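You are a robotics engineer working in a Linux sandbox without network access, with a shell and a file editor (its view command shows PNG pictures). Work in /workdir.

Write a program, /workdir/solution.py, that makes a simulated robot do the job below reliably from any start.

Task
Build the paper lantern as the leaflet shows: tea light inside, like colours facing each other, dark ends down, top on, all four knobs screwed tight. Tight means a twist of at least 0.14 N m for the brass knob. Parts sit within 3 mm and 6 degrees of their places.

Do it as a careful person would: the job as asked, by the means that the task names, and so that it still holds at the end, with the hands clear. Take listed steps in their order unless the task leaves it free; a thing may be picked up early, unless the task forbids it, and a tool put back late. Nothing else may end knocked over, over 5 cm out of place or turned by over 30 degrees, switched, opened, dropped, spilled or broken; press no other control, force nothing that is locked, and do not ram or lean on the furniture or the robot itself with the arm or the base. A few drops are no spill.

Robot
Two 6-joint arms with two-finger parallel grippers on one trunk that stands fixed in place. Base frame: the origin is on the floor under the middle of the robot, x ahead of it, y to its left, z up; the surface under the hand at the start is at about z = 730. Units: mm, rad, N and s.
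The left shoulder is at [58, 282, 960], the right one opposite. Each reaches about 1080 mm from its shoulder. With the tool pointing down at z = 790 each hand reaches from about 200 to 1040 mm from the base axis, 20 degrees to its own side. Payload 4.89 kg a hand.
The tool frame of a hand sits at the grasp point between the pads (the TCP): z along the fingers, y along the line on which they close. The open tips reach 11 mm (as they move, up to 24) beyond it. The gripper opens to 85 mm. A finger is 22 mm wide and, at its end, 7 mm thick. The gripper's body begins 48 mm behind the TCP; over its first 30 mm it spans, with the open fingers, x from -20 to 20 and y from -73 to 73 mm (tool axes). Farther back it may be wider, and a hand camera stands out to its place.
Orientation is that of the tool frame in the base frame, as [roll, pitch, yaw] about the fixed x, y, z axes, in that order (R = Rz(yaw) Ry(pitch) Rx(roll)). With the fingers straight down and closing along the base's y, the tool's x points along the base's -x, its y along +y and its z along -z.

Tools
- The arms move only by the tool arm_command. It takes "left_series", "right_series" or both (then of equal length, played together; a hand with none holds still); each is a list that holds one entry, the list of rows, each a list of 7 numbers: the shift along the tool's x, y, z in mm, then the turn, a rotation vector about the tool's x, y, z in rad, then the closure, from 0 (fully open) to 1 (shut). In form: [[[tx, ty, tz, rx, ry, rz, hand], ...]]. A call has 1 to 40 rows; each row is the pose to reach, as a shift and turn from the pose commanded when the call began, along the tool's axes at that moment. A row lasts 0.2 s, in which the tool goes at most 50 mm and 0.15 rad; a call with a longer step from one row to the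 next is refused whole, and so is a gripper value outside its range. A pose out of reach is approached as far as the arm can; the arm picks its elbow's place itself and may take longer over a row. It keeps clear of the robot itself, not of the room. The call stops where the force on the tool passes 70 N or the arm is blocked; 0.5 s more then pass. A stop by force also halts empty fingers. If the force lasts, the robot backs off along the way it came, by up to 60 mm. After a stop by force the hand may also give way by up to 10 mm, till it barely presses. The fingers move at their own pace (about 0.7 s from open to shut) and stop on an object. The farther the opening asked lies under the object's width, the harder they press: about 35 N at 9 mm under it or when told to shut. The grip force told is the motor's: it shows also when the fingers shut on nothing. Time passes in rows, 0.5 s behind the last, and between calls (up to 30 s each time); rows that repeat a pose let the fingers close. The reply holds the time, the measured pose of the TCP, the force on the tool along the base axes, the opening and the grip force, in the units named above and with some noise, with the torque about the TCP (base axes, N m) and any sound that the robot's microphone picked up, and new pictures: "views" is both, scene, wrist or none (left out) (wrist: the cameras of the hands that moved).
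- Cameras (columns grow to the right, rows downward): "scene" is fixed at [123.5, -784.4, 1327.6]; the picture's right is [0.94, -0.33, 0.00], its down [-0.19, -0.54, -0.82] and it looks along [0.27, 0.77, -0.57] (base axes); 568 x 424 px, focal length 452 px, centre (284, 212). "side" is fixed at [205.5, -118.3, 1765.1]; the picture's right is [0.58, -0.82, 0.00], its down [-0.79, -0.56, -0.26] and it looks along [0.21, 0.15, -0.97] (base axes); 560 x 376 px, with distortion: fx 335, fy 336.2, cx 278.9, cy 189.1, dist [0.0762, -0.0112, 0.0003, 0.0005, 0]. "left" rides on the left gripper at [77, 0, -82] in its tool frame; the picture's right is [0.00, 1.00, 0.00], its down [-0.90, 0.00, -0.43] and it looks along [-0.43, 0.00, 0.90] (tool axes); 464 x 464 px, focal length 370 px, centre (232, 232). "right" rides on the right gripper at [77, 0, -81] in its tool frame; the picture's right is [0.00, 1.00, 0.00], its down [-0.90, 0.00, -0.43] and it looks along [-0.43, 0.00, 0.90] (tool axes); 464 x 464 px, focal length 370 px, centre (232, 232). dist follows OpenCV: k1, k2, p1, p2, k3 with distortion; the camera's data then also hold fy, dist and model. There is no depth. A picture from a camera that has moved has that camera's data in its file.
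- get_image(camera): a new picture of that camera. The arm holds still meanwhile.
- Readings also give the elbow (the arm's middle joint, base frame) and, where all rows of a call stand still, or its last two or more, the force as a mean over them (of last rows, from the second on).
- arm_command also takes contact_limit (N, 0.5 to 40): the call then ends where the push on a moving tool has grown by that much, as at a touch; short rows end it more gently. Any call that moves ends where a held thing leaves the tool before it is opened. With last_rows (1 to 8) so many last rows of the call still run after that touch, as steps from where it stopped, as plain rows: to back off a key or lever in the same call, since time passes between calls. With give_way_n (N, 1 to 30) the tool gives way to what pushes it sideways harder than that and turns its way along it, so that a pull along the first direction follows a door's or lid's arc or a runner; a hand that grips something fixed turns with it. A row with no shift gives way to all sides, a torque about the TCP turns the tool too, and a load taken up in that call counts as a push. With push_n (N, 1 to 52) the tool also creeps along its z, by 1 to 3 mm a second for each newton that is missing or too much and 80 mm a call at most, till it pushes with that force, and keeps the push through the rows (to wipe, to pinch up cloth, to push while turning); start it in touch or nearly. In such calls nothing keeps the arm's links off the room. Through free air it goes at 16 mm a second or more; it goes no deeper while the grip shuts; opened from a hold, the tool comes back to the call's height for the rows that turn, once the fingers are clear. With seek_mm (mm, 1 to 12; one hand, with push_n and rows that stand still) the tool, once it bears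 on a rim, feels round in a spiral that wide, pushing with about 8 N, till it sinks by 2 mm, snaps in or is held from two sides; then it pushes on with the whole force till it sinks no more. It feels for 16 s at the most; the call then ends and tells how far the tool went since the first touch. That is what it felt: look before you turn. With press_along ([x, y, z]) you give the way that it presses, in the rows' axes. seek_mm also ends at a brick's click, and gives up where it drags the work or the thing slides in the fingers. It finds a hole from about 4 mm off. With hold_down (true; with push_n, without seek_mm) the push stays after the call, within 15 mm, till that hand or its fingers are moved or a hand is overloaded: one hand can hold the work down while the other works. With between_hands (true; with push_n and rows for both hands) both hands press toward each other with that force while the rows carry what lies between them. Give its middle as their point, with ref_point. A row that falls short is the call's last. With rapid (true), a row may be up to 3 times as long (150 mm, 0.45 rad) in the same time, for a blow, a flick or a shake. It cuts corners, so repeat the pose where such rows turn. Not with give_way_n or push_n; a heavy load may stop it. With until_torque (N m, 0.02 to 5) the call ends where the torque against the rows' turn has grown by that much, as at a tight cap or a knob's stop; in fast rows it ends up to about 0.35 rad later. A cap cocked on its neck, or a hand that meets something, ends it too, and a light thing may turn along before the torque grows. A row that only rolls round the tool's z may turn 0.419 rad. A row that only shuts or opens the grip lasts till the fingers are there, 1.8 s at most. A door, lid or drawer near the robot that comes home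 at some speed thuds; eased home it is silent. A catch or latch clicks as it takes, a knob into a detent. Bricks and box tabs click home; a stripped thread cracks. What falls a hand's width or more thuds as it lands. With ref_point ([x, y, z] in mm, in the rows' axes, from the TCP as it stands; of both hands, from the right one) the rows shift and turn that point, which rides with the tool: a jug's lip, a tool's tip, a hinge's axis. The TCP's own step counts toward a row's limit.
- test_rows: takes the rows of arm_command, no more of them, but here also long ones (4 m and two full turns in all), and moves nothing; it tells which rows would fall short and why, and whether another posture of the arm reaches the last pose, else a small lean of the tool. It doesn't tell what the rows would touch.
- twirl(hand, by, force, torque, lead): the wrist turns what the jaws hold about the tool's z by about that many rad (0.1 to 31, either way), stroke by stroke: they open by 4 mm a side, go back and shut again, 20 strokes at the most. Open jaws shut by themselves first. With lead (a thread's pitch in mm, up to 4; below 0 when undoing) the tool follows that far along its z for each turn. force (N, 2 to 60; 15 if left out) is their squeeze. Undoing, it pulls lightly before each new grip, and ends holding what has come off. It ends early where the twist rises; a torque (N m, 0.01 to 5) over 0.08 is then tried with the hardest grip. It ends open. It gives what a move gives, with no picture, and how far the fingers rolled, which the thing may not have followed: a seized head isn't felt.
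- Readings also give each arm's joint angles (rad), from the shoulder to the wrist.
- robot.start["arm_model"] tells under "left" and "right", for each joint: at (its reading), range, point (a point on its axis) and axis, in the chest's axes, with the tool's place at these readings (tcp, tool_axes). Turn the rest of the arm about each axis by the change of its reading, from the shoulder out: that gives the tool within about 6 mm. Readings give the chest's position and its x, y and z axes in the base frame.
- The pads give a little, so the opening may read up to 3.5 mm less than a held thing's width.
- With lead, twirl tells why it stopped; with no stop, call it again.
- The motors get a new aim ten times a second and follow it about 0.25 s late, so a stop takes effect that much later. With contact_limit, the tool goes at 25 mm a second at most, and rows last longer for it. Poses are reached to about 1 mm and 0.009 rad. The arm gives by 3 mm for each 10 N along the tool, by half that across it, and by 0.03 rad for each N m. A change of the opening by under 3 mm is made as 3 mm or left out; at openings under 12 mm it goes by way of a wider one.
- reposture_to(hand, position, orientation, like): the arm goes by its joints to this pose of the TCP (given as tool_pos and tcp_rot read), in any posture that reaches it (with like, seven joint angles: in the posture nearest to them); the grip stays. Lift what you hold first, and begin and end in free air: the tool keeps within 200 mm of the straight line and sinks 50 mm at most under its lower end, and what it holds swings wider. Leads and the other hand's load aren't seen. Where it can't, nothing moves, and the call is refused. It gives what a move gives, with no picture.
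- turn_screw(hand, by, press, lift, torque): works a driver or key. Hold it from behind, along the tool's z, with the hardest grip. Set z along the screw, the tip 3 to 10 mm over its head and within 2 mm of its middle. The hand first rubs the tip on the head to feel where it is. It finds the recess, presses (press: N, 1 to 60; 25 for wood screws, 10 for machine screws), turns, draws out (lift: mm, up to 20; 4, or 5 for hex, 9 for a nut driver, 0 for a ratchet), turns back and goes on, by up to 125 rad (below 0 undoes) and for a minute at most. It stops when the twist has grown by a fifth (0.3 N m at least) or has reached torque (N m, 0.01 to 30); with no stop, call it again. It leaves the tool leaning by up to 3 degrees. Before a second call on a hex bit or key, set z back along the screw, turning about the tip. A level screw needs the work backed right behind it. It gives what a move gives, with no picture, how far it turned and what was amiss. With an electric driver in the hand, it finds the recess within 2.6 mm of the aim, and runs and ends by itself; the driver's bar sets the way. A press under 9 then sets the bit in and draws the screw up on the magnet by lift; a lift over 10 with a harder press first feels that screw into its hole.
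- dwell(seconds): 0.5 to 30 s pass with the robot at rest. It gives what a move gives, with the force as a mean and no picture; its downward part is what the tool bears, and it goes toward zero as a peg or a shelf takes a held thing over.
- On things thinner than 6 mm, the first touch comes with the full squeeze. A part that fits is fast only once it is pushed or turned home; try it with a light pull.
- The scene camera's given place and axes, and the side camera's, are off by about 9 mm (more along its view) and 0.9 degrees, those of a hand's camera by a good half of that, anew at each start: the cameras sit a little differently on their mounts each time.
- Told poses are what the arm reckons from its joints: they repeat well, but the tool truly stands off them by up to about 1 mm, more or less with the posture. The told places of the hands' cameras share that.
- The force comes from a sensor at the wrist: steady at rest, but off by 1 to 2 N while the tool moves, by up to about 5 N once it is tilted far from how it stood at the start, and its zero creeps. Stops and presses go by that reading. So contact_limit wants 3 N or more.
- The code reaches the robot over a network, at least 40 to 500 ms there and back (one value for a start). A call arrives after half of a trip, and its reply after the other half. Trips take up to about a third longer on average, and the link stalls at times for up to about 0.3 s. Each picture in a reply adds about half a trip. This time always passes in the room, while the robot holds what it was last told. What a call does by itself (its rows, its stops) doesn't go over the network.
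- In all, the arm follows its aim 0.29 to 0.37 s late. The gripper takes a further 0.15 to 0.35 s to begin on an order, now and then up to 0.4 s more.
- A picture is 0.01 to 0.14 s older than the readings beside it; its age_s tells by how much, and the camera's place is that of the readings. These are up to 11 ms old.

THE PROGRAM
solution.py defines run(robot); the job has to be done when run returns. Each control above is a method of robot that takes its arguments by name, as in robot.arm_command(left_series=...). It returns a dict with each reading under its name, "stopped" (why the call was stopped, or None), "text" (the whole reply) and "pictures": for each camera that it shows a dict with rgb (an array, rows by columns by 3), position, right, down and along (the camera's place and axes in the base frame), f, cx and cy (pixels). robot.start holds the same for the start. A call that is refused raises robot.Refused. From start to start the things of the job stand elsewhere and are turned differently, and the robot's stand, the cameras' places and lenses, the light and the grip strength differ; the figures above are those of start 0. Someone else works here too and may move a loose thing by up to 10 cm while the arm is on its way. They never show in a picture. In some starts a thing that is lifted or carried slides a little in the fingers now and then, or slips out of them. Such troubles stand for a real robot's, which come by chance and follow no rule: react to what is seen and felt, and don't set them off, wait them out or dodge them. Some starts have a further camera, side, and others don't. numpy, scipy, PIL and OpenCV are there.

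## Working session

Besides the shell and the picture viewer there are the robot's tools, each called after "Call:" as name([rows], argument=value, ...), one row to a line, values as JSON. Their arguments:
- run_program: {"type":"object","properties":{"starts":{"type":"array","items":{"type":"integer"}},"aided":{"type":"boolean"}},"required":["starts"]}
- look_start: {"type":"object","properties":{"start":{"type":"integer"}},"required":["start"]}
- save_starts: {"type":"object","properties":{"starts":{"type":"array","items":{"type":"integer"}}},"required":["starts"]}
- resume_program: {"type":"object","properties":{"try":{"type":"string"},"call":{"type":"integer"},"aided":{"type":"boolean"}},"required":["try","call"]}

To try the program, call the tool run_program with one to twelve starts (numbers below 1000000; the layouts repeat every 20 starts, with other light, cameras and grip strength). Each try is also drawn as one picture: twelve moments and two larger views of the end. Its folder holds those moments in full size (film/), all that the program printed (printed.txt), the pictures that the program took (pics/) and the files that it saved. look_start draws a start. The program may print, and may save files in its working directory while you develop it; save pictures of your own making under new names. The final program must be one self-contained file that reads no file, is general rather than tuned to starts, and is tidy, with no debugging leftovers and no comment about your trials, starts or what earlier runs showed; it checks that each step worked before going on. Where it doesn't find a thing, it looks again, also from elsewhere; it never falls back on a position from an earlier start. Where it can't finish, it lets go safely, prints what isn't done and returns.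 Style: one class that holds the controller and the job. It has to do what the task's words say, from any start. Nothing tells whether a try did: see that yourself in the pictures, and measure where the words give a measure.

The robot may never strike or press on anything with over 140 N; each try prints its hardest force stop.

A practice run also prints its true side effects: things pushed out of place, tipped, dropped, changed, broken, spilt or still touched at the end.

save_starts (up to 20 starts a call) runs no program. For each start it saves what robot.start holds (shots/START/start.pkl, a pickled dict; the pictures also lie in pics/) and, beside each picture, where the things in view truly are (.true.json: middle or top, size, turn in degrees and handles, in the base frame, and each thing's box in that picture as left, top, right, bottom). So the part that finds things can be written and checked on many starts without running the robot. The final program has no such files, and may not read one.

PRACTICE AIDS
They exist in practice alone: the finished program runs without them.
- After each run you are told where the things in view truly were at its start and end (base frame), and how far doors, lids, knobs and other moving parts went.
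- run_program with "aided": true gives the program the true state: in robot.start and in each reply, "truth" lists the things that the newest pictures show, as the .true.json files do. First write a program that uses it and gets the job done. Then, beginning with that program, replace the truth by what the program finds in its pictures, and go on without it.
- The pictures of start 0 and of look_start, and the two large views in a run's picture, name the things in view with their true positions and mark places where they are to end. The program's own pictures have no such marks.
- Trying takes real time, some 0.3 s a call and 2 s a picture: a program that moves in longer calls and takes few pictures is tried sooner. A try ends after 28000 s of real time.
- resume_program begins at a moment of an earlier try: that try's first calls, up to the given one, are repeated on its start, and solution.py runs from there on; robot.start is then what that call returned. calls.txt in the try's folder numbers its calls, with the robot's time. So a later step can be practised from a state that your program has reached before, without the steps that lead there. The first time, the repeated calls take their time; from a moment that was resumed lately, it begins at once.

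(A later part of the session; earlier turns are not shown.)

Call:
run_program(starts=[124,144,151,145,132,133,134,136,137,138,139,140])

```text
start 124: the program ran to its end; ended at 1733 s after 571 calls; force stops 0; side effects: none; picture: runs/052_start124/film.png
truly, at the start (base frame, mm): lantern base middle [463.0, 75.0, 802.0], turned -75.0 degrees; battery tea light middle [487.0, -175.0, 756.0], turned -96.0 degrees; grooved post middle [559.0, -108.0, 793.0], turned -96.0 degrees; grooved post middle [554.0, -158.0, 793.0], turned -96.0 degrees; grooved post middle [549.0, -207.0, 793.0], turned -96.0 degrees; grooved post middle [543.0, -257.0, 793.0], turned -96.0 degrees; orange paper panel middle [427.0, 310.0, 790.0], turned -87.0 degrees; pink paper panel middle [472.0, 312.0, 790.0], turned -87.0 degrees; orange paper panel middle [517.0, 314.0, 790.0], turned -87.0 degrees; pink paper panel middle [562.0, 315.0, 790.0], turned -87.0 degrees; lantern top middle [646.0, 103.0, 753.0], turned -83.0 degrees; brass knob middle [433.0, -94.0, 749.0], turned -96.0 degrees; brass knob middle [642.0, -298.0, 741.0], turned 81.0 degrees; brass knob middle [649.0, -176.0, 741.0], turned 7.0 degrees; brass knob middle [636.0, -208.0, 740.0], turned 104.0 degrees; post holder middle [490.0, -176.0, 749.0], turned -96.0 degrees
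truly, at the end (base frame, mm): lantern base middle [462.0, 75.0, 802.0], turned -75.0 degrees; battery tea light middle [463.0, 74.0, 765.0], turned -81.0 degrees; grooved post middle [498.0, 136.0, 802.0], turned -165.0 degrees; grooved post middle [524.0, 39.0, 802.0], turned -166.0 degrees; grooved post middle [401.0, 110.0, 802.0], turned -167.0 degrees; grooved post middle [427.0, 13.0, 802.0], turned -75.0 degrees; orange paper panel middle [512.0, 87.0, 804.0], turned -75.0 degrees; pink paper panel middle [451.0, 122.0, 804.0], turned 15.0 degrees; orange paper panel middle [414.0, 61.0, 804.0], turned -75.0 degrees; pink paper panel middle [476.0, 26.0, 804.0], turned 15.0 degrees; lantern top middle [463.0, 75.0, 880.0], turned -75.0 degrees; brass knob middle [498.0, 136.0, 876.0], turned -117.0 degrees; brass knob middle [427.0, 14.0, 876.0], turned 66.0 degrees; brass knob middle [524.0, 39.0, 876.0], turned -53.0 degrees; brass knob middle [401.0, 110.0, 876.0], turned -98.0 degrees; panel holder middle [495.0, 313.0, 748.0], turned -88.0 degrees
The lantern is built.

start 144: the program ran to its end; ended at 1766 s after 534 calls; force stops 0; side effects: none; picture: runs/052_start144/film.png
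truly, at the start (base frame, mm): lantern base middle [463.0, 75.0, 802.0], turned -75.0 degrees; battery tea light middle [487.0, -175.0, 756.0], turned -96.0 degrees; grooved post middle [559.0, -108.0, 793.0], turned -96.0 degrees; grooved post middle [554.0, -158.0, 793.0], turned -96.0 degrees; grooved post middle [549.0, -207.0, 793.0], turned -96.0 degrees; grooved post middle [543.0, -257.0, 793.0], turned -96.0 degrees; orange paper panel middle [427.0, 310.0, 790.0], turned -87.0 degrees; pink paper panel middle [472.0, 312.0, 790.0], turned -87.0 degrees; orange paper panel middle [517.0, 314.0, 790.0], turned -87.0 degrees; pink paper panel middle [562.0, 315.0, 790.0], turned -87.0 degrees; lantern top middle [646.0, 103.0, 753.0], turned -83.0 degrees; brass knob middle [433.0, -94.0, 749.0], turned -96.0 degrees; brass knob middle [642.0, -298.0, 741.0], turned 81.0 degrees; brass knob middle [649.0, -176.0, 741.0], turned 7.0 degrees; brass knob middle [636.0, -208.0, 740.0], turned 104.0 degrees; panel holder middle [494.0, 313.0, 748.0], turned -87.0 degrees
truly, at the end (base frame, mm): lantern base middle [462.0, 76.0, 802.0], turned -76.0 degrees; battery tea light middle [462.0, 76.0, 765.0], turned -82.0 degrees; grooved post middle [498.0, 137.0, 802.0], turned -166.0 degrees; grooved post middle [523.0, 40.0, 802.0], turned -165.0 degrees; grooved post middle [401.0, 112.0, 802.0], turned -168.0 degrees; grooved post middle [426.0, 15.0, 802.0], turned -75.0 degrees; orange paper panel middle [510.0, 88.0, 804.0], turned -76.0 degrees; pink paper panel middle [451.0, 124.0, 804.0], turned 14.0 degrees; orange paper panel middle [413.0, 63.0, 804.0], turned -76.0 degrees; pink paper panel middle [475.0, 28.0, 804.0], turned 14.0 degrees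; lantern top middle [463.0, 76.0, 880.0], turned -76.0 degrees; brass knob middle [498.0, 136.0, 876.0], turned -117.0 degrees; brass knob middle [426.0, 15.0, 876.0], turned 60.0 degrees; brass knob middle [523.0, 39.0, 876.0], turned -50.0 degrees; brass knob middle [401.0, 112.0, 876.0], turned 50.0 degrees; panel holder middle [494.0, 313.0, 748.0], turned -87.0 degrees
The lantern is built.

start 151: the program ran to its end; ended at 1869 s after 549 calls; force stops 0; side effects: none; picture: runs/052_start151/film.png
truly, at the start (base frame, mm): lantern base middle [366.0, 78.0, 802.0], turned -93.0 degrees; battery tea light middle [387.0, -180.0, 756.0], turned -90.0 degrees; grooved post middle [452.0, -105.0, 793.0], turned -90.0 degrees; grooved post middle [452.0, -155.0, 793.0], turned -90.0 degrees; grooved post middle [452.0, -205.0, 793.0], turned -90.0 degrees; grooved post middle [452.0, -255.0, 793.0], turned -90.0 degrees; orange paper panel middle [322.0, 274.0, 790.0], turned -88.0 degrees; pink paper panel middle [367.0, 276.0, 790.0], turned -88.0 degrees; orange paper panel middle [412.0, 278.0, 790.0], turned -88.0 degrees; pink paper panel middle [457.0, 280.0, 790.0], turned -88.0 degrees; lantern top middle [544.0, 105.0, 753.0], turned -84.0 degrees; brass knob middle [325.0, -105.0, 749.0], turned -90.0 degrees; brass knob middle [539.0, -254.0, 741.0], turned -56.0 degrees; brass knob middle [532.0, -182.0, 741.0], turned 153.0 degrees; brass knob middle [265.0, -236.0, 741.0], turned 34.0 degrees; post holder middle [390.0, -180.0, 749.0], turned -90.0 degrees
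truly, at the end (base frame, mm): lantern base middle [366.0, 78.0, 802.0], turned -93.0 degrees; battery tea light middle [365.0, 78.0, 765.0], turned -93.0 degrees; grooved post middle [419.0, 125.0, 802.0], turned 176.0 degrees; grooved post middle [413.0, 25.0, 802.0], turned -3.0 degrees; grooved post middle [319.0, 132.0, 802.0], turned -3.0 degrees; grooved post middle [313.0, 32.0, 802.0], turned -92.0 degrees; orange paper panel middle [416.0, 75.0, 804.0], turned -93.0 degrees; pink paper panel middle [370.0, 128.0, 804.0], turned -4.0 degrees; orange paper panel middle [316.0, 81.0, 804.0], turned -94.0 degrees; pink paper panel middle [364.0, 29.0, 804.0], turned -4.0 degrees; lantern top middle [366.0, 77.0, 880.0], turned -94.0 degrees; brass knob middle [419.0, 125.0, 876.0], turned -124.0 degrees; brass knob middle [313.0, 31.0, 876.0], turned -85.0 degrees; brass knob middle [413.0, 25.0, 876.0], turned 124.0 degrees; brass knob middle [319.0, 131.0, 876.0], turned 6.0 degrees; panel holder middle [389.0, 277.0, 748.0], turned -87.0 degrees
The lantern is built.

start 145: the program ran to its end; ended at 1598 s after 545 calls; force stops 0; side effects: none; picture: runs/052_start145/film.png
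truly, at the start (base frame, mm): lantern base middle [519.0, -44.0, 802.0], turned -66.0 degrees; battery tea light middle [537.0, -280.0, 756.0], turned -90.0 degrees; grooved post middle [602.0, -205.0, 793.0], turned -90.0 degrees; grooved post middle [602.0, -255.0, 793.0], turned -90.0 degrees; grooved post middle [602.0, -305.0, 793.0], turned -90.0 degrees; grooved post middle [602.0, -355.0, 793.0], turned -90.0 degrees; orange paper panel middle [465.0, 178.0, 790.0], turned -89.0 degrees; pink paper panel middle [510.0, 179.0, 790.0], turned -89.0 degrees; orange paper panel middle [555.0, 180.0, 790.0], turned -89.0 degrees; pink paper panel middle [600.0, 181.0, 790.0], turned -89.0 degrees; lantern top middle [700.0, 1.0, 753.0], turned -90.0 degrees; brass knob middle [475.0, -205.0, 749.0], turned -90.0 degrees; brass knob middle [677.0, -316.0, 741.0], turned 102.0 degrees; brass knob middle [435.0, -430.0, 741.0], turned 84.0 degrees; brass knob middle [387.0, -383.0, 740.0], turned -79.0 degrees; panel holder middle [533.0, 180.0, 748.0], turned -89.0 degrees
truly, at the end (base frame, mm): lantern base middle [519.0, -43.0, 802.0], turned -66.0 degrees; battery tea light middle [519.0, -44.0, 765.0], turned -66.0 degrees; grooved post middle [544.0, 23.0, 802.0], turned 24.0 degrees; grooved post middle [584.0, -69.0, 802.0], turned 25.0 degrees; grooved post middle [453.0, -18.0, 802.0], turned 25.0 degrees; grooved post middle [493.0, -109.0, 802.0], turned -67.0 degrees; orange paper panel middle [473.0, -63.0, 804.0], turned -66.0 degrees; pink paper panel middle [498.0, 3.0, 804.0], turned 24.0 degrees; orange paper panel middle [563.0, -23.0, 804.0], turned -67.0 degrees; pink paper panel middle [538.0, -89.0, 804.0], turned 24.0 degrees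; lantern top middle [519.0, -43.0, 880.0], turned 113.0 degrees; brass knob middle [544.0, 23.0, 876.0], turned -94.0 degrees; brass knob middle [585.0, -69.0, 876.0], turned 97.0 degrees; brass knob middle [493.0, -109.0, 876.0], turned 77.0 degrees; brass knob middle [453.0, -18.0, 876.0], turned 135.0 degrees; post holder middle [540.0, -280.0, 749.0], turned -90.0 degrees
The lantern is built.

start 132: the program ran to its end; ended at 1625 s after 482 calls; force stops 0; side effects: none; picture: runs/052_start132/film.png
truly, at the start (base frame, mm): lantern base middle [529.0, -9.0, 802.0], turned -99.0 degrees; battery tea light middle [537.0, -230.0, 756.0], turned -90.0 degrees; grooved post middle [602.0, -155.0, 793.0], turned -90.0 degrees; grooved post middle [602.0, -205.0, 793.0], turned -90.0 degrees; grooved post middle [602.0, -255.0, 793.0], turned -90.0 degrees; grooved post middle [602.0, -305.0, 793.0], turned -90.0 degrees; orange paper panel middle [479.0, 273.0, 790.0], turned -105.0 degrees; pink paper panel middle [523.0, 262.0, 790.0], turned -105.0 degrees; orange paper panel middle [566.0, 250.0, 790.0], turned -105.0 degrees; pink paper panel middle [610.0, 238.0, 790.0], turned -105.0 degrees; lantern top middle [714.0, 61.0, 753.0], turned -96.0 degrees; brass knob middle [475.0, -155.0, 749.0], turned -90.0 degrees; brass knob middle [696.0, -242.0, 741.0], turned 176.0 degrees; brass knob middle [391.0, -304.0, 741.0], turned -65.0 degrees; brass knob middle [392.0, -236.0, 741.0], turned 20.0 degrees; post holder middle [540.0, -230.0, 749.0], turned -90.0 degrees
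truly, at the end (base frame, mm): lantern base middle [529.0, -9.0, 802.0], turned -99.0 degrees; battery tea light middle [528.0, -8.0, 765.0], turned -100.0 degrees; grooved post middle [586.0, 32.0, 802.0], turned 171.0 degrees; grooved post middle [571.0, -66.0, 802.0], turned 172.0 degrees; grooved post middle [488.0, 49.0, 802.0], turned 171.0 degrees; grooved post middle [471.0, -50.0, 802.0], turned -100.0 degrees; orange paper panel middle [480.0, -1.0, 804.0], turned 80.0 degrees; pink paper panel middle [522.0, -58.0, 804.0], turned 170.0 degrees; orange paper panel middle [578.0, -17.0, 804.0], turned 81.0 degrees; pink paper panel middle [538.0, 40.0, 804.0], turned 171.0 degrees; lantern top middle [529.0, -8.0, 880.0], turned 81.0 degrees; brass knob middle [586.0, 33.0, 876.0], turned -127.0 degrees; brass knob middle [487.0, 49.0, 876.0], turned 138.0 degrees; brass knob middle [471.0, -50.0, 876.0], turned -105.0 degrees; brass knob middle [570.0, -66.0, 876.0], turned -19.0 degrees; panel holder middle [545.0, 256.0, 748.0], turned -105.0 degrees
The lantern is built.

start 133: the program ran to its end; ended at 1813 s after 552 calls; force stops 0; side effects: none; picture: runs/052_start133/film.png
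truly, at the start (base frame, mm): lantern base middle [573.0, 49.0, 802.0], turned -97.0 degrees; battery tea light middle [587.0, -180.0, 756.0], turned -90.0 degrees; grooved post middle [652.0, -105.0, 793.0], turned -90.0 degrees; grooved post middle [652.0, -155.0, 793.0], turned -90.0 degrees; grooved post middle [652.0, -205.0, 793.0], turned -90.0 degrees; grooved post middle [652.0, -255.0, 793.0], turned -90.0 degrees; orange paper panel middle [527.0, 300.0, 790.0], turned -94.0 degrees; pink paper panel middle [572.0, 297.0, 790.0], turned -94.0 degrees; orange paper panel middle [616.0, 294.0, 790.0], turned -94.0 degrees; pink paper panel middle [661.0, 291.0, 790.0], turned -94.0 degrees; lantern top middle [756.0, 102.0, 753.0], turned -92.0 degrees; brass knob middle [525.0, -105.0, 749.0], turned -90.0 degrees; brass knob middle [442.0, -265.0, 741.0], turned 167.0 degrees; brass knob middle [456.0, -180.0, 741.0], turned -62.0 degrees; brass knob middle [562.0, -243.0, 749.0], turned -172.0 degrees; panel holder middle [594.0, 296.0, 748.0], turned -94.0 degrees
truly, at the end (base frame, mm): lantern base middle [572.0, 50.0, 802.0], turned -96.0 degrees; battery tea light middle [572.0, 51.0, 765.0], turned -76.0 degrees; grooved post middle [627.0, 94.0, 802.0], turned 174.0 degrees; grooved post middle [617.0, -5.0, 802.0], turned 174.0 degrees; grooved post middle [527.0, 105.0, 802.0], turned 175.0 degrees; grooved post middle [518.0, 5.0, 802.0], turned -97.0 degrees; orange paper panel middle [523.0, 55.0, 804.0], turned 85.0 degrees; pink paper panel middle [577.0, 99.0, 804.0], turned 174.0 degrees; orange paper panel middle [622.0, 45.0, 804.0], turned 83.0 degrees; pink paper panel middle [567.0, 0.0, 804.0], turned 174.0 degrees; lantern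 top middle [573.0, 50.0, 880.0], turned 84.0 degrees; brass knob middle [627.0, 94.0, 876.0], turned -127.0 degrees; brass knob middle [517.0, 5.0, 876.0], turned 110.0 degrees; brass knob middle [617.0, -5.0, 876.0], turned -109.0 degrees; brass knob middle [528.0, 105.0, 876.0], turned 144.0 degrees; panel holder middle [594.0, 296.0, 748.0], turned -94.0 degrees
the tea light slipped out of the fingers; trying again
the top is no longer where it was; trying again
the knob slipped out of the fingers; trying again
The lantern is built.

start 134: the program ran to its end; ended at 1684 s after 486 calls; force stops 0; side effects: none; picture: runs/052_start134/film.png
truly, at the start (base frame, mm): lantern base middle [477.0, 81.0, 802.0], turned -70.0 degrees; battery tea light middle [480.0, -175.0, 756.0], turned -93.0 degrees; grooved post middle [549.0, -103.0, 793.0], turned -93.0 degrees; grooved post middle [547.0, -153.0, 793.0], turned -93.0 degrees; grooved post middle [544.0, -203.0, 793.0], turned -93.0 degrees; grooved post middle [541.0, -253.0, 793.0], turned -93.0 degrees; orange paper panel middle [422.0, 323.0, 790.0], turned -94.0 degrees; pink paper panel middle [467.0, 319.0, 790.0], turned -94.0 degrees; orange paper panel middle [512.0, 316.0, 790.0], turned -94.0 degrees; pink paper panel middle [557.0, 313.0, 790.0], turned -94.0 degrees; lantern top middle [670.0, 104.0, 753.0], turned -75.0 degrees; brass knob middle [422.0, -96.0, 749.0], turned -93.0 degrees; brass knob middle [653.0, -182.0, 741.0], turned -158.0 degrees; brass knob middle [622.0, -267.0, 741.0], turned 53.0 degrees; brass knob middle [422.0, -321.0, 741.0], turned -106.0 degrees; post holder middle [483.0, -175.0, 749.0], turned -93.0 degrees
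truly, at the end (base frame, mm): lantern base middle [476.0, 82.0, 802.0], turned -70.0 degrees; battery tea light middle [476.0, 81.0, 765.0], turned -74.0 degrees; grooved post middle [507.0, 145.0, 802.0], turned -161.0 degrees; grooved post middle [541.0, 52.0, 802.0], turned -160.0 degrees; grooved post middle [412.0, 112.0, 802.0], turned -160.0 degrees; grooved post middle [447.0, 18.0, 802.0], turned -71.0 degrees; orange paper panel middle [429.0, 65.0, 804.0], turned 110.0 degrees; pink paper panel middle [460.0, 129.0, 804.0], turned -160.0 degrees; orange paper panel middle [525.0, 99.0, 804.0], turned 110.0 degrees; pink paper panel middle [495.0, 35.0, 804.0], turned -160.0 degrees; lantern top middle [477.0, 82.0, 880.0], turned -70.0 degrees; brass knob middle [507.0, 146.0, 876.0], turned -103.0 degrees; brass knob middle [540.0, 51.0, 876.0], turned -165.0 degrees; brass knob middle [413.0, 112.0, 876.0], turned 47.0 degrees; brass knob middle [446.0, 18.0, 876.0], turned -116.0 degrees; panel holder middle [490.0, 318.0, 748.0], turned -94.0 degrees
The lantern is built.

start 136: the program ran to its end; ended at 1629 s after 480 calls; force stops 0; side effects: none; picture: runs/052_start136/film.png
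truly, at the start (base frame, mm): lantern base middle [362.0, 137.0, 802.0], turned -95.0 degrees; battery tea light middle [387.0, -130.0, 756.0], turned -90.0 degrees; grooved post middle [452.0, -55.0, 793.0], turned -90.0 degrees; grooved post middle [452.0, -105.0, 793.0], turned -90.0 degrees; grooved post middle [452.0, -155.0, 793.0], turned -90.0 degrees; grooved post middle [452.0, -205.0, 793.0], turned -90.0 degrees; orange paper panel middle [328.0, 328.0, 790.0], turned -73.0 degrees; pink paper panel middle [371.0, 341.0, 790.0], turned -73.0 degrees; orange paper panel middle [414.0, 354.0, 790.0], turned -73.0 degrees; pink paper panel middle [457.0, 367.0, 790.0], turned -73.0 degrees; lantern top middle [550.0, 150.0, 753.0], turned -90.0 degrees; brass knob middle [325.0, -55.0, 749.0], turned -90.0 degrees; brass knob middle [530.0, -177.0, 741.0], turned -74.0 degrees; brass knob middle [543.0, -116.0, 741.0], turned -145.0 degrees; brass knob middle [379.0, -302.0, 741.0], turned 58.0 degrees; post holder middle [390.0, -130.0, 749.0], turned -90.0 degrees
truly, at the end (base frame, mm): lantern base middle [362.0, 138.0, 802.0], turned -96.0 degrees; battery tea light middle [361.0, 138.0, 765.0], turned -95.0 degrees; grooved post middle [417.0, 183.0, 802.0], turned 175.0 degrees; grooved post middle [407.0, 84.0, 802.0], turned -6.0 degrees; grooved post middle [316.0, 193.0, 802.0], turned -6.0 degrees; grooved post middle [307.0, 94.0, 802.0], turned -96.0 degrees; orange paper panel middle [412.0, 133.0, 804.0], turned -96.0 degrees; pink paper panel middle [368.0, 187.0, 804.0], turned -6.0 degrees; orange paper panel middle [311.0, 143.0, 804.0], turned -95.0 degrees; pink paper panel middle [357.0, 89.0, 804.0], turned -6.0 degrees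; lantern top middle [361.0, 139.0, 880.0], turned 84.0 degrees; brass knob middle [416.0, 183.0, 876.0], turned -124.0 degrees; brass knob middle [317.0, 193.0, 876.0], turned -106.0 degrees; brass knob middle [407.0, 84.0, 876.0], turned 179.0 degrees; brass knob middle [307.0, 93.0, 876.0], turned 14.0 degrees; panel holder middle [394.0, 348.0, 748.0], turned -73.0 degrees
The lantern is built.

start 137: the program ran to its end; ended at 1581 s after 482 calls; force stops 0; side effects: none; picture: runs/052_start137/film.png
truly, at the start (base frame, mm): lantern base middle [419.0, 143.0, 802.0], turned -98.0 degrees; battery tea light middle [437.0, -130.0, 756.0], turned -90.0 degrees; grooved post middle [502.0, -55.0, 793.0], turned -90.0 degrees; grooved post middle [502.0, -105.0, 793.0], turned -90.0 degrees; grooved post middle [502.0, -155.0, 793.0], turned -90.0 degrees; grooved post middle [502.0, -205.0, 793.0], turned -90.0 degrees; orange paper panel middle [371.0, 323.0, 790.0], turned -85.0 degrees; pink paper panel middle [416.0, 327.0, 790.0], turned -85.0 degrees; orange paper panel middle [461.0, 331.0, 790.0], turned -85.0 degrees; pink paper panel middle [506.0, 335.0, 790.0], turned -85.0 degrees; lantern top middle [589.0, 161.0, 753.0], turned -92.0 degrees; brass knob middle [375.0, -55.0, 749.0], turned -90.0 degrees; brass knob middle [297.0, -227.0, 741.0], turned -57.0 degrees; brass knob middle [579.0, -193.0, 741.0], turned -68.0 degrees; brass knob middle [351.0, -269.0, 741.0], turned 25.0 degrees; lantern leaflet middle [801.0, 101.0, 863.0], turned -86.0 degrees
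truly, at the end (base frame, mm): lantern base middle [418.0, 143.0, 802.0], turned -98.0 degrees; battery tea light middle [417.0, 143.0, 765.0], turned -98.0 degrees; grooved post middle [475.0, 186.0, 802.0], turned 171.0 degrees; grooved post middle [461.0, 87.0, 802.0], turned 171.0 degrees; grooved post middle [376.0, 200.0, 802.0], turned 172.0 degrees; grooved post middle [362.0, 101.0, 802.0], turned -98.0 degrees; orange paper panel middle [468.0, 136.0, 804.0], turned -98.0 degrees; pink paper panel middle [426.0, 192.0, 804.0], turned -8.0 degrees; orange paper panel middle [369.0, 150.0, 804.0], turned -98.0 degrees; pink paper panel middle [412.0, 94.0, 804.0], turned -8.0 degrees; lantern top middle [418.0, 144.0, 880.0], turned 82.0 degrees; brass knob middle [475.0, 185.0, 876.0], turned -129.0 degrees; brass knob middle [376.0, 200.0, 876.0], turned -96.0 degrees; brass knob middle [460.0, 86.0, 876.0], turned -106.0 degrees; brass knob middle [361.0, 101.0, 876.0], turned -75.0 degrees; panel holder middle [437.0, 329.0, 748.0], turned -85.0 degrees
The lantern is built.

start 138: the program ran to its end; ended at 1741 s after 581 calls; force stops 0; side effects: none; picture: runs/052_start138/film.png
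truly, at the start (base frame, mm): lantern base middle [423.0, -9.0, 802.0], turned -91.0 degrees; battery tea light middle [437.0, -280.0, 756.0], turned -90.0 degrees; grooved post middle [502.0, -205.0, 793.0], turned -90.0 degrees; grooved post middle [502.0, -255.0, 793.0], turned -90.0 degrees; grooved post middle [502.0, -305.0, 793.0], turned -90.0 degrees; grooved post middle [502.0, -355.0, 793.0], turned -90.0 degrees; orange paper panel middle [368.0, 213.0, 790.0], turned -88.0 degrees; pink paper panel middle [413.0, 215.0, 790.0], turned -88.0 degrees; orange paper panel middle [458.0, 216.0, 790.0], turned -88.0 degrees; pink paper panel middle [503.0, 218.0, 790.0], turned -88.0 degrees; lantern top middle [616.0, 9.0, 753.0], turned -86.0 degrees; brass knob middle [375.0, -205.0, 749.0], turned -90.0 degrees; brass knob middle [603.0, -307.0, 741.0], turned 47.0 degrees; brass knob middle [295.0, -264.0, 741.0], turned 145.0 degrees; brass knob middle [575.0, -452.0, 741.0], turned 104.0 degrees; panel holder middle [436.0, 216.0, 748.0], turned -88.0 degrees
truly, at the end (base frame, mm): lantern base middle [422.0, -8.0, 802.0], turned -91.0 degrees; battery tea light middle [422.0, -8.0, 765.0], turned -91.0 degrees; grooved post middle [473.0, 41.0, 802.0], turned -1.0 degrees; grooved post middle [471.0, -59.0, 802.0], turned 180.0 degrees; grooved post middle [373.0, 43.0, 802.0], turned -1.0 degrees; grooved post middle [371.0, -58.0, 802.0], turned -91.0 degrees; orange paper panel middle [372.0, -7.0, 804.0], turned -91.0 degrees; pink paper panel middle [424.0, 41.0, 804.0], turned -1.0 degrees; orange paper panel middle [472.0, -9.0, 804.0], turned -91.0 degrees; pink paper panel middle [421.0, -58.0, 804.0], turned -1.0 degrees; lantern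 top middle [421.0, -8.0, 880.0], turned -91.0 degrees; brass knob middle [472.0, 41.0, 876.0], turned -118.0 degrees; brass knob middle [471.0, -59.0, 876.0], turned 20.0 degrees; brass knob middle [371.0, -57.0, 876.0], turned 40.0 degrees; brass knob middle [372.0, 42.0, 876.0], turned 67.0 degrees; orange t-shirt middle [651.0, 553.0, 766.0], its own corners (two of the hem, then the upper outer ends) [[655.0, 474.0, 735.0], [647.0, 546.0, 735.0], [749.0, 602.0, 735.0], [574.0, 498.0, 735.0]], the middle of its top edge [674.0, 637.0, 739.0], 21% lying open
the knob is no longer where it was; trying again
The lantern is built.

start 139: the program ran to its end; ended at 2160 s after 845 calls; force stops 0; side effects: none; picture: runs/052_start139/film.png
truly, at the start (base frame, mm): lantern base middle [474.0, 63.0, 802.0], turned -70.0 degrees; battery tea light middle [487.0, -180.0, 756.0], turned -90.0 degrees; grooved post middle [552.0, -105.0, 793.0], turned -90.0 degrees; grooved post middle [552.0, -155.0, 793.0], turned -90.0 degrees; grooved post middle [552.0, -205.0, 793.0], turned -90.0 degrees; grooved post middle [552.0, -255.0, 793.0], turned -90.0 degrees; orange paper panel middle [421.0, 295.0, 790.0], turned -96.0 degrees; pink paper panel middle [466.0, 290.0, 790.0], turned -96.0 degrees; orange paper panel middle [510.0, 285.0, 790.0], turned -96.0 degrees; pink paper panel middle [555.0, 280.0, 790.0], turned -96.0 degrees; lantern top middle [661.0, 102.0, 753.0], turned -90.0 degrees; brass knob middle [425.0, -105.0, 749.0], turned -90.0 degrees; brass knob middle [628.0, -320.0, 741.0], turned 93.0 degrees; brass knob middle [347.0, -210.0, 741.0], turned 107.0 degrees; brass knob middle [494.0, -353.0, 741.0], turned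 -142.0 degrees; panel holder middle [488.0, 287.0, 748.0], turned -96.0 degrees
truly, at the end (base frame, mm): lantern base middle [485.0, 67.0, 802.0], turned -70.0 degrees; battery tea light middle [484.0, 66.0, 765.0], turned -70.0 degrees; grooved post middle [514.0, 131.0, 802.0], turned -160.0 degrees; grooved post middle [548.0, 38.0, 802.0], turned 19.0 degrees; grooved post middle [421.0, 97.0, 802.0], turned -160.0 degrees; grooved post middle [455.0, 3.0, 802.0], turned -70.0 degrees; orange paper panel middle [438.0, 50.0, 804.0], turned -70.0 degrees; pink paper panel middle [468.0, 113.0, 804.0], turned -160.0 degrees; orange paper panel middle [531.0, 84.0, 804.0], turned 110.0 degrees; pink paper panel middle [502.0, 21.0, 804.0], turned -160.0 degrees; lantern top middle [485.0, 67.0, 880.0], turned -70.0 degrees; brass knob middle [514.0, 131.0, 876.0], turned -101.0 degrees; brass knob middle [455.0, 3.0, 876.0], turned 144.0 degrees; brass knob middle [549.0, 37.0, 876.0], turned 98.0 degrees; brass knob middle [420.0, 97.0, 876.0], turned -156.0 degrees; panel holder middle [488.0, 287.0, 748.0], turned -96.0 degrees
the post is stuck on its way down; trying again
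the panel slipped out of the fingers; trying again
the fingers didn't close on the panel; trying again
the knob slipped out of the fingers; trying again
the knob slipped out of the fingers; trying again
The lantern is built.

start 140: the program ran to its end; ended at 1860 s after 799 calls; force stops 0; side effects: none; picture: runs/052_start140/film.png
truly, at the start (base frame, mm): lantern base middle [368.0, -22.0, 802.0], turned -113.0 degrees; battery tea light middle [396.0, -275.0, 756.0], turned -93.0 degrees; grooved post middle [465.0, -203.0, 793.0], turned -93.0 degrees; grooved post middle [462.0, -253.0, 793.0], turned -93.0 degrees; grooved post middle [460.0, -303.0, 793.0], turned -93.0 degrees; grooved post middle [457.0, -353.0, 793.0], turned -93.0 degrees; orange paper panel middle [316.0, 176.0, 790.0], turned -87.0 degrees; pink paper panel middle [361.0, 178.0, 790.0], turned -87.0 degrees; orange paper panel middle [406.0, 180.0, 790.0], turned -87.0 degrees; pink paper panel middle [451.0, 182.0, 790.0], turned -87.0 degrees; lantern top middle [546.0, 3.0, 753.0], turned -92.0 degrees; brass knob middle [338.0, -197.0, 749.0], turned -93.0 degrees; brass knob middle [545.0, -250.0, 741.0], turned 116.0 degrees; brass knob middle [239.0, -392.0, 741.0], turned -152.0 degrees; brass knob middle [225.0, -326.0, 741.0], turned 133.0 degrees; post holder middle [399.0, -275.0, 749.0], turned -93.0 degrees
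truly, at the end (base frame, mm): lantern base middle [368.0, -22.0, 802.0], turned -113.0 degrees; battery tea light middle [368.0, -21.0, 765.0], turned -116.0 degrees; grooved post middle [434.0, 5.0, 802.0], turned 155.0 degrees; grooved post middle [395.0, -87.0, 802.0], turned 158.0 degrees; grooved post middle [342.0, 44.0, 802.0], turned 158.0 degrees; grooved post middle [303.0, -48.0, 802.0], turned -113.0 degrees; orange paper panel middle [414.0, -40.0, 804.0], turned 67.0 degrees; pink paper panel middle [389.0, 25.0, 804.0], turned -23.0 degrees; orange paper panel middle [323.0, -2.0, 804.0], turned 67.0 degrees; pink paper panel middle [349.0, -67.0, 804.0], turned -23.0 degrees; lantern top middle [368.0, -21.0, 880.0], turned -113.0 degrees; brass knob middle [434.0, 5.0, 876.0], turned -140.0 degrees; brass knob middle [395.0, -87.0, 876.0], turned 64.0 degrees; brass knob middle [342.0, 44.0, 876.0], turned 38.0 degrees; brass knob middle [303.0, -48.0, 876.0], turned 107.0 degrees; orange t-shirt middle [600.0, 553.0, 766.0], its own corners (two of the hem, then the upper outer ends) [[605.0, 474.0, 735.0], [597.0, 546.0, 735.0], [699.0, 603.0, 735.0], [524.0, 498.0, 735.0]], the middle of its top edge [623.0, 637.0, 739.0], 21% lying open
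the top isn't down on its seat; trying again
the top isn't down on its seat; trying again
the knob is no longer where it was; trying again
The lantern is built.
```

```bash
cd /workdir; cat q5.py cl.py | head -60; OMP_NUM_THREADS=1 python q5.py 052_start140 2>&1 | tail -30
```

```text
from q1 import *
run=sys.argv[1]
C={h:calib(run,h) for h in ('left','right')}
exec("".join(open(f).read() for f in sorted(glob.glob("/workdir/src/[h-z]_*.py"))), G)
B=G['LanternBuilder']; b=B.__new__(B); b.held=None; b.things=[]
b.lantern=C['right'][1]; b.built=[(BASE,shift())]; steps=leaflet()
L=[(n,h,Record(tool=tool_at(f),f=f)) for n,h,f,c in pics(run)]
out=[]; last=None
for (n,h,s),(m,g,t) in zip(L,L[1:]):
    if h==g and s.tool[2,2]<-0.995 and t.tool[2,2]<-0.995 and abs(abs(hand_yaw(s.tool)-hand_yaw(t.tool))-1.3)<0.03 and 920<s.tool[2,3]<970 and abs(s.tool[2,3]-t.tool[2,3])<3 and n>75:
        b.arm=Record(hand=h,table=C[h][1][2,3]); b.lantern=at_height(b.lantern,b.arm.table)
        if not steps: break
        it=iter([recast(shot_of(x.f),C[h][0]) for x in (s,t)]); b.look=lambda *a: next(it)
        _fit=G['fit']; log=[]
        def f(*a,**k):
            r=_fit(*a,**k)
            if getattr(a[1],'name','')==steps[0].part.name: log.append((r.support,r.frame[2,3]-b.seat_of(steps[0])[2,3]))
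            return r
        G['fit']=f; hgt=b.sight_seat(steps[0]); G['fit']=_fit
        out.append(f'{steps[0].part.name[:3]} {log[0][0]:.2f}/{log[0][1]:.1f}'+('' if len(log)==1 else f'[{max(log)[0]:.2f}/{max(log)[1]:.1f}]')+('' if hgt is not None and hgt<=2.5 else f'!{n}'))
        if hgt is not None and hgt<=2.5: st=steps.pop(0); b.built.append((st.part,st.seat))
print(run[-3:],' | '.join(out))
from pl import *
run,a,b=sys.argv[1],int(sys.argv[2]),int(sys.argv[3])
L=[l.split() for l in open(f'runs/{run}/calls.txt') if l[0].isdigit()]
gets=[l for l in L if l[3]=='get_image']
prev=0
def brief(ls,t0):
    out=[]
    for l in ls:
        k=l[3][0]; d=float(l[1])-t0; t0=float(l[1])
        if k=='t' and l[3][1]=='e':
            if out and out[-1][0]=='t': out[-1]='t'+str(int(out[-1][1:])+1)
            else: out.append('t1')
        elif k!='g': out.append(f'{"W" if k=="t" else ""}{d:.1f}')
    return ' '.join(out)
for p,g in zip(pics(run),gets):
    n=int(g[0]); txt=brief(L[prev:n],float(L[prev-1][1]) if prev else 0); prev=n
    if a<=p[0]<=b:
        s=shot_of(p[2]); d=length(on_plane(s,s.centre,741)-s.camera[:3,3])
        print(f'[{txt}] {p[0]}{p[1][0]} c{n} t{float(g[1]):.0f}',s.tool[:3,3].round(),s.tool[:3,2].round(2),f'y{hand_yaw(s.tool):.2f} d{d:.0f}')
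if b>=p[0]: print('['+brief(L[prev:],float(L[prev-1][1]))+']')
140 tea 0.96/0.7[0.96/0.8] | pos 0.81/0.2[0.85/0.1] | pos 0.95/-0.1[0.95/0.0] | pos 0.96/0.1[0.97/0.1] | pos 0.97/-0.1[0.97/-0.1] | pan 0.76/2.9[0.99/-1.6] | pan 0.91/-1.1[0.95/-1.2] | pan 0.98/-1.6[1.00/-1.7] | pan 0.99/-0.8[1.00/-0.9] | top 0.53/-0.7[0.56/-0.6] | kno 0.04/0.2[0.09/10.4]!361 | kno 0.06/0.1[0.10/4.3]!364 | kno 0.07/-1.1[0.11/4.0]!405 | kno 0.05/-0.1[0.10/5.2]!408 | kno 0.08/-1.1[0.11/8.8]!412 | kno 0.76/-0.6[0.77/-0.5] | kno 0.78/-0.7[0.78/-0.7] | kno 0.68/-0.2[0.69/-0.1] | kno 0.72/-0.2[0.74/-0.3]
```

View /workdir/runs/052_start140/film.png

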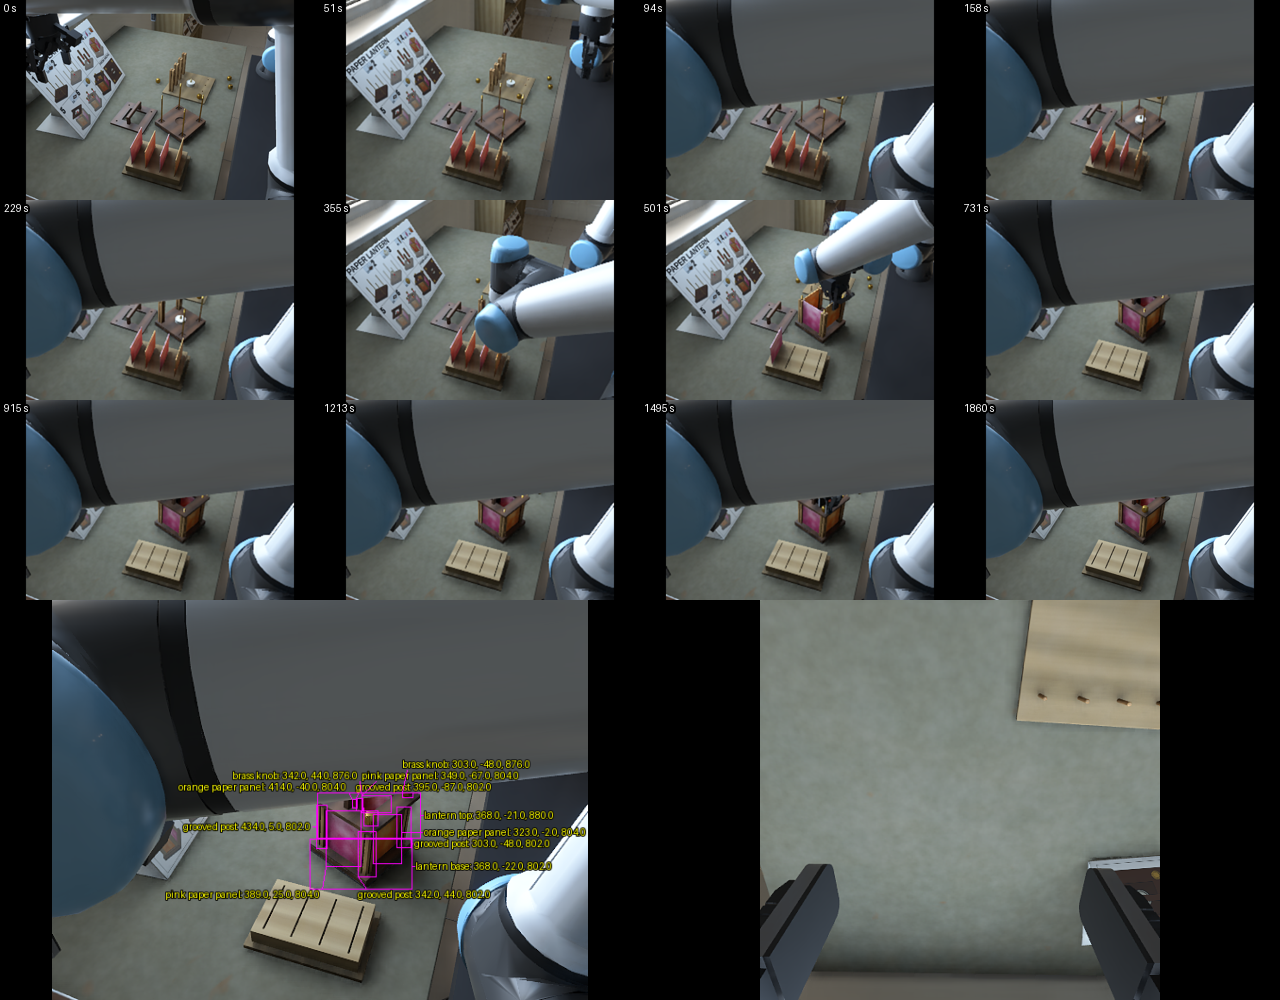

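```bash
cd /workdir && cat src/d_vision.py | sed -n 1,200p; python cl.py 052_start140 300 420 | cut -c1-200
```

```text
# -------------------------------------------------------------------------------------- vision

# Brightness and two colour differences; colour counts more, since shadows hardly change it.
OPPONENT = np.array([[0.3, 0.5, 0.2], [1.2, -1.2, 0.0], [0.45, 0.45, -0.9]], np.float32)


def camera_pose(picture):
    frame = shift(*picture["position"])
    axes = np.column_stack([picture["right"], picture["down"], picture["along"]])
    frame[:3, :3] = Rotation.from_matrix(axes).as_matrix()
    return frame


def make_shot(picture, tool, opening, mount):
    """A hand camera's picture with its pose and the blocks of the fingers in front of it."""
    rgb = np.asarray(picture["rgb"], np.float32)
    return Record(rgb=rgb, image=cv2.GaussianBlur(rgb @ OPPONENT.T, (0, 0), 0.6), tool=tool, camera=tool @ mount,
                  f=picture["f"], centre=np.array([picture["cx"], picture["cy"]]) - 0.5,
                  screens=[(tool, finger_blocks(opening))])


def project(shot, points):
    local = apply(inverse(shot.camera), points)
    return shot.centre + shot.f * local[..., :2] / np.maximum(local[..., 2:], 1.0)


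def on_plane(shot, pixels, z):
    """Where the rays through these pixels meet the level plane at height z."""
    flat = (np.asarray(pixels, float) - shot.centre) / shot.f
    rays = np.concatenate([flat, np.ones_like(flat[..., :1])], -1) @ shot.camera[:3, :3].T
    eye = shot.camera[:3, 3]
    return eye + rays * (z - eye[2]) / np.minimum(rays[..., 2:], -1e-3)


def sample(image, pixels):
    grid = np.asarray(pixels, np.float32)
    flat = grid.reshape(-1, grid.shape[-2], 2)
    values = cv2.remap(image, flat, None, cv2.INTER_LINEAR, borderMode=cv2.BORDER_REPLICATE)
    return values.reshape(grid.shape[:-1] + image.shape[2:])


def hidden(eye, points, screens):
    """Which points have a block between them and the eye."""
    result = np.zeros(len(points), bool)
    for frame, blocks in screens:
        into = inverse(frame)
        start = apply(into, eye)
        rays = apply(into, points) - start
        reach = 1 - 0.3 / length(rays)
        rays[np.abs(rays) < 1e-9] = 1e-9
        a, b = (blocks[:, :1] + 0.1 - start) / rays, (blocks[:, 1:] - 0.1 - start) / rays
        enter, leave = np.minimum(a, b).max(2), np.maximum(a, b).min(2)
        result |= np.any((enter < leave) & (enter < reach) & (leave > 0), axis=0)
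    return result


def visible(shot, points, screens=(), border=4):
    """Which points lie in the picture with no block between them and the camera."""
    pixels = project(shot, points)
    size = np.array(shot.rgb.shape[1::-1])
    seen = np.all((pixels > border) & (pixels < size - 1 - border), axis=1)
    seen &= apply(inverse(shot.camera), points)[:, 2] > 20
    return seen & ~hidden(shot.camera[:3, 3], points, [*shot.screens, *screens])


def outline(shot, frame, hull, step=4.0):
    """Points, about step pixels apart, on the outline of a convex shape, in the shape's frame."""
    pixels = project(shot, apply(frame, hull)).astype(np.float32)
    order = cv2.convexHull(pixels, returnPoints=False).ravel()
    order = np.append(order, order[0])
    run = np.concatenate([[0], np.cumsum(length(np.diff(pixels[order], axis=0)))])
    places = np.linspace(0, run[-1], int(np.clip(run[-1] / step, 16, 120)), endpoint=False)
    side = np.clip(np.searchsorted(run, places, "right") - 1, 0, len(order) - 2)
    part = (places - run[side]) / np.maximum(run[side + 1] - run[side], 1e-6)
    a, b = hull[order[side]], hull[order[side + 1]]
    return np.hstack([a + part[:, None] * (b - a), unit(b - a)])


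def edges_in_view(shot, part, frame, screens=()):
    """The part's sharp edges and the outline of its convex pieces, where nothing hides them."""
    rims = [outline(shot, frame, hull) for hull in part.hulls]
    shapes = [project(shot, apply(frame, rim[:, :3])).astype(np.float32) for rim in rims]
    for k, (rim, shape) in enumerate(zip(rims, shapes)):
        others = shapes[:k] + shapes[k + 1:]
        rims[k] = rim[[all(cv2.pointPolygonTest(other, pixel, False) < 0 for other in others)
                       for pixel in shape.tolist()]]
    edges = np.vstack([part.edges, *rims])
    return edges[visible(shot, apply(frame, edges[:, :3]), [*solids_of(part, frame), *screens])]


def match_edges(shot, part, frame, reach, screens=()):
    """For each model edge point in view, the picture edge that lies within reach pixels of it."""
    edges = edges_in_view(shot, part, frame, screens)
    points = apply(frame, edges[:, :3])
    pixels = project(shot, points)
    along = unit(project(shot, points + 0.2 * edges[:, 3:] @ frame[:3, :3].T) - pixels)
    across = along[:, ::-1] * (1, -1)
    if not len(edges):
        return Record(points=points, pixels=pixels, across=across, weight=np.zeros(0), offset=np.zeros(0))
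    steps = np.arange(-np.ceil(reach) - 1.5, np.ceil(reach) + 1.6, 0.5)
    line = pixels[:, None] + steps[None, :, None] * across[:, None]
    profile = sum(sample(shot.image, line + k * along[:, None]) for k in (-1.2, 0, 1.2)) / 3
    slope = length(profile[:, 2:] - profile[:, :-2]) / (profile[:, :, 0].mean(1, keepdims=True) + 25)
    left, middle, right = slope[:, :-2], slope[:, 1:-1], slope[:, 2:]
    places = steps[2:-2] + 0.25 * (right - left) / np.maximum(2 * middle - left - right, 1e-6)
    strength = np.where((middle >= left) & (middle > right), middle, 0)
    best = np.argmax(np.sqrt(strength) * np.exp(-np.minimum(places / reach, 9) ** 2), axis=1)
    rows = np.arange(len(edges))
    weight = np.clip((strength[rows, best] - 0.02) / 0.04, 0, 1)
    offset = np.where(weight > 0, places[rows, best], 0)
    return Record(points=edges[:, :3], pixels=pixels + offset[:, None] * across, across=across,
                  weight=weight, offset=offset)


def misfit(shot, frame, match):
    return np.sum((project(shot, apply(frame, match.points)) - match.pixels) * match.across, axis=1)


def adjust(scene, spread, reach=6.0):
    """Fits parameters to the pictures' edges, by reweighted least squares from coarse to fine.

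    scene(values) lists (shot, part, frame, screens); spread is each value's expected size.
    Gives the values, the share of the model's edges that were met, and their number.
    """
    spread = np.asarray(spread, float)
    values = np.zeros(len(spread))
    reaches = [r for r in (12.0, 8.0, 5.5, 3.5) if r <= reach * 1.1] + [2.5, 1.8, 1.5]
    for now in reaches:
        matches = [match_edges(*view[:3], now, view[3]) for view in scene(values * spread)]
        weight = np.concatenate([match.weight for match in matches])

        def errors(at):
            return np.concatenate([misfit(view[0], view[2], match)
                                   for view, match in zip(scene(at * spread), matches)])

        error = errors(values)
        slopes = np.column_stack([(errors(values + 1e-3 * way) - error) / 1e-3 for way in np.eye(len(spread))])
        step = np.zeros(len(spread))
        for width in (now, now / 2, now / 3, now / 4):
            trust = weight / (1 + ((error + slopes @ step) / width) ** 2) ** 2
            normal = slopes.T @ (slopes * trust[:, None]) + np.eye(len(spread))
            step = -np.linalg.solve(normal, slopes.T @ (trust * error) + values)
        values += step
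    met = np.sum(weight * (np.abs(errors(values)) < 0.9))
    return Record(values=values * spread, support=met / max(len(weight), 1), count=met)


def fit(shots, part, frame, spread, reach=6.0, screens=(), pivot=0.0):
    """Refines a part's pose. spread says how far it may be off along its own axes, and about them
    at the height pivot."""
    spread = np.asarray(spread, float)
    free = np.flatnonzero(spread)

    def moved(values):
        change = np.zeros(6)
        change[free] = values
        return frame @ shift(z=pivot) @ pose(change[:3], change[3:]) @ shift(z=-pivot)

    result = adjust(lambda values: [(shot, part, moved(values), screens) for shot in shots], spread[free], reach)
    result.frame = moved(result.values)
    return result


def level_grid(middle, half, cell, z):
    """Points of a square level grid, as rows (y) by columns (x) by 3."""
    steps = np.arange(-round(half / cell), round(half / cell) + 1) * cell
    x, y = np.meshgrid(middle[0] + steps, middle[1] + steps)
    return np.stack([x, y, np.full_like(x, z)], -1)


def edge_directions(image, faint):
    """Edge strength (0 to 1) and doubled direction of the slope, as complex numbers."""
    scale = 8 * (cv2.blur(image[..., 0], (7, 7)) + 25)[..., None]
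    slope = cv2.Sobel(image, cv2.CV_32F, 1, 0) / scale + 1j * cv2.Sobel(image, cv2.CV_32F, 0, 1) / scale
    field = (slope ** 2).sum(-1)
    return (field / (np.abs(field) + faint ** 2)).astype(np.complex64)


def edge_field(shot, grid):
    """The edge directions of the picture laid on a grid."""
    pixels = project(shot, grid)
    inside = np.all((pixels > 2) & (pixels < np.array(shot.rgb.shape[1::-1]) - 3), axis=-1)
    return edge_directions(cv2.GaussianBlur(sample(shot.image, pixels), (0, 0), 0.6), 0.035) * inside


def search(shot, part, z, middle, radius, yaw=0.0, swing=np.pi, count=4):
    """The likeliest level poses of a part at height z, within radius of middle and swing of yaw."""
    size = length(part.marks[:, :2]).max()
    cell = max(length(shot.camera[:3, 3] - (*middle[:2], z + part.marks[:, 2].max())) / shot.f, size / 70, 0.5)
    heights = np.round(part.marks[:, 2] / 2) * 2
    levels = np.unique(heights)
    grid = level_grid(middle, radius + size + 3 * cell, cell, z)
    shape = (fft.next_fast_len(len(grid)),) * 2
    spectra = [fft.fft2(edge_field(shot, grid + (0, 0, level)), shape) for level in levels]
    swing = min(swing, part.period / 2)
    turns = max(1, int(np.ceil(swing * size / cell)))
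    best, best_yaw = np.full(grid.shape[:2], -1.0), np.zeros(grid.shape[:2])
    for angle in yaw + (2 * np.arange(turns) + 1 - turns) * swing / turns:
        turn = spin(z=angle)
[1.7 2.1 6.4 3.3 4.1 5.5 1.8 2.1 t1 1.9] 305l c263 t512 [323.  -0. 931.] [-0.  0. -1.] y1.18 d301
[t1 3.6] 308l c266 t516 [324.  -2. 932.] [-0. -0. -1.] y-0.13 d301
[t1 2.7] 311l c269 t519 [485. 183. 988.] [-0.43 -0.   -0.9 ] y-0.00 d354
[t1 5.4] 314l c272 t526 [452. 182. 876.] [-0.  0. -1.] y-1.53 d239
[1.1 2.9 0.9 2.0 2.3 3.9] 322l c279 t539 [338. -93. 989.] [ 0. -0. -1.] y-0.40 d366
[1.8 6.3 3.3 4.2 5.8 1.7 2.1 t1 2.0] 333l c289 t567 [351. -68. 931.] [-0.    0.01 -1.  ] y-0.40 d301
[t1 3.6] 336l c292 t570 [351. -66. 932.] [-0.  0. -1.] y0.89 d302
[t1 3.1] 339l c295 t574 [581.   3. 947.] [-0.43 -0.   -0.9 ] y0.00 d312
[t1 5.2] 342l c298 t580 [547.   4. 818.] [-0.  0. -1.] y1.52 d176
[1.2 2.9 0.9 1.7 2.3 2.8] 350l c305 t592 [381.   6. 940.] [-0.  0. -1.] y1.17 d311
[1.9 6.7 3.4 1.7 2.1 t1 2.9] 358l c313 t611 [373. -12. 960.] [-0.  0. -1.] y1.17 d333
[t1 3.5] 361l c316 t615 [379. -23. 960.] [-0. -0. -1.] y-0.13 d333
[t1 3.5] 364l c319 t619 [373. -12. 960.] [-0.  0. -1.] y1.18 d333
[t1 3.5] 367l c322 t623 [379. -23. 960.] [-0. -0. -1.] y-0.12 d333
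[t1 2.4] 371l c325 t626 [ 282.  -23. 1010.] [-0.   -0.01 -1.  ] y-0.00 d388
[t1 4.7] 374l c328 t631 [ 412.   52. 1010.] [ 0. -0. -1.] y-2.10 d389
[t7 4.0] 383l c337 t636 [246.  81. 973.] [ 0.22 -0.19 -0.96] y-0.70 d391
[t1 3.6] 386l c340 t640 [ 247. -125.  974.] [ 0.22  0.19 -0.96] y0.70 d391
[t1 3.2] 389l c343 t656 [369. -21. 945.] [ 0. -0. -1.] y1.17 d316
[1.5 2.9 0.9 1.9 2.3 2.2] 397l c350 t667 [380.   6. 940.] [ 0. -0. -1.] y1.17 d311
[1.6 6.9 3.2 1.8 2.1 t1 2.9] 405l c358 t686 [373. -12. 960.] [-0.  0. -1.] y1.18 d333
[t1 3.6] 408l c361 t690 [378. -24. 960.] [-0. -0. -1.] y-0.13 d333
[t1 3.5] 412l c364 t694 [372. -13. 960.] [-0.  0. -1.] y1.17 d333
[t1 3.5] 415l c367 t698 [378. -24. 960.] [-0. -0. -1.] y-0.12 d333
[4.6 t1 3.6] 419r c371 t706 [ 369. -195.  947.] [-0.43  0.   -0.9 ] y-0.00 d313
```

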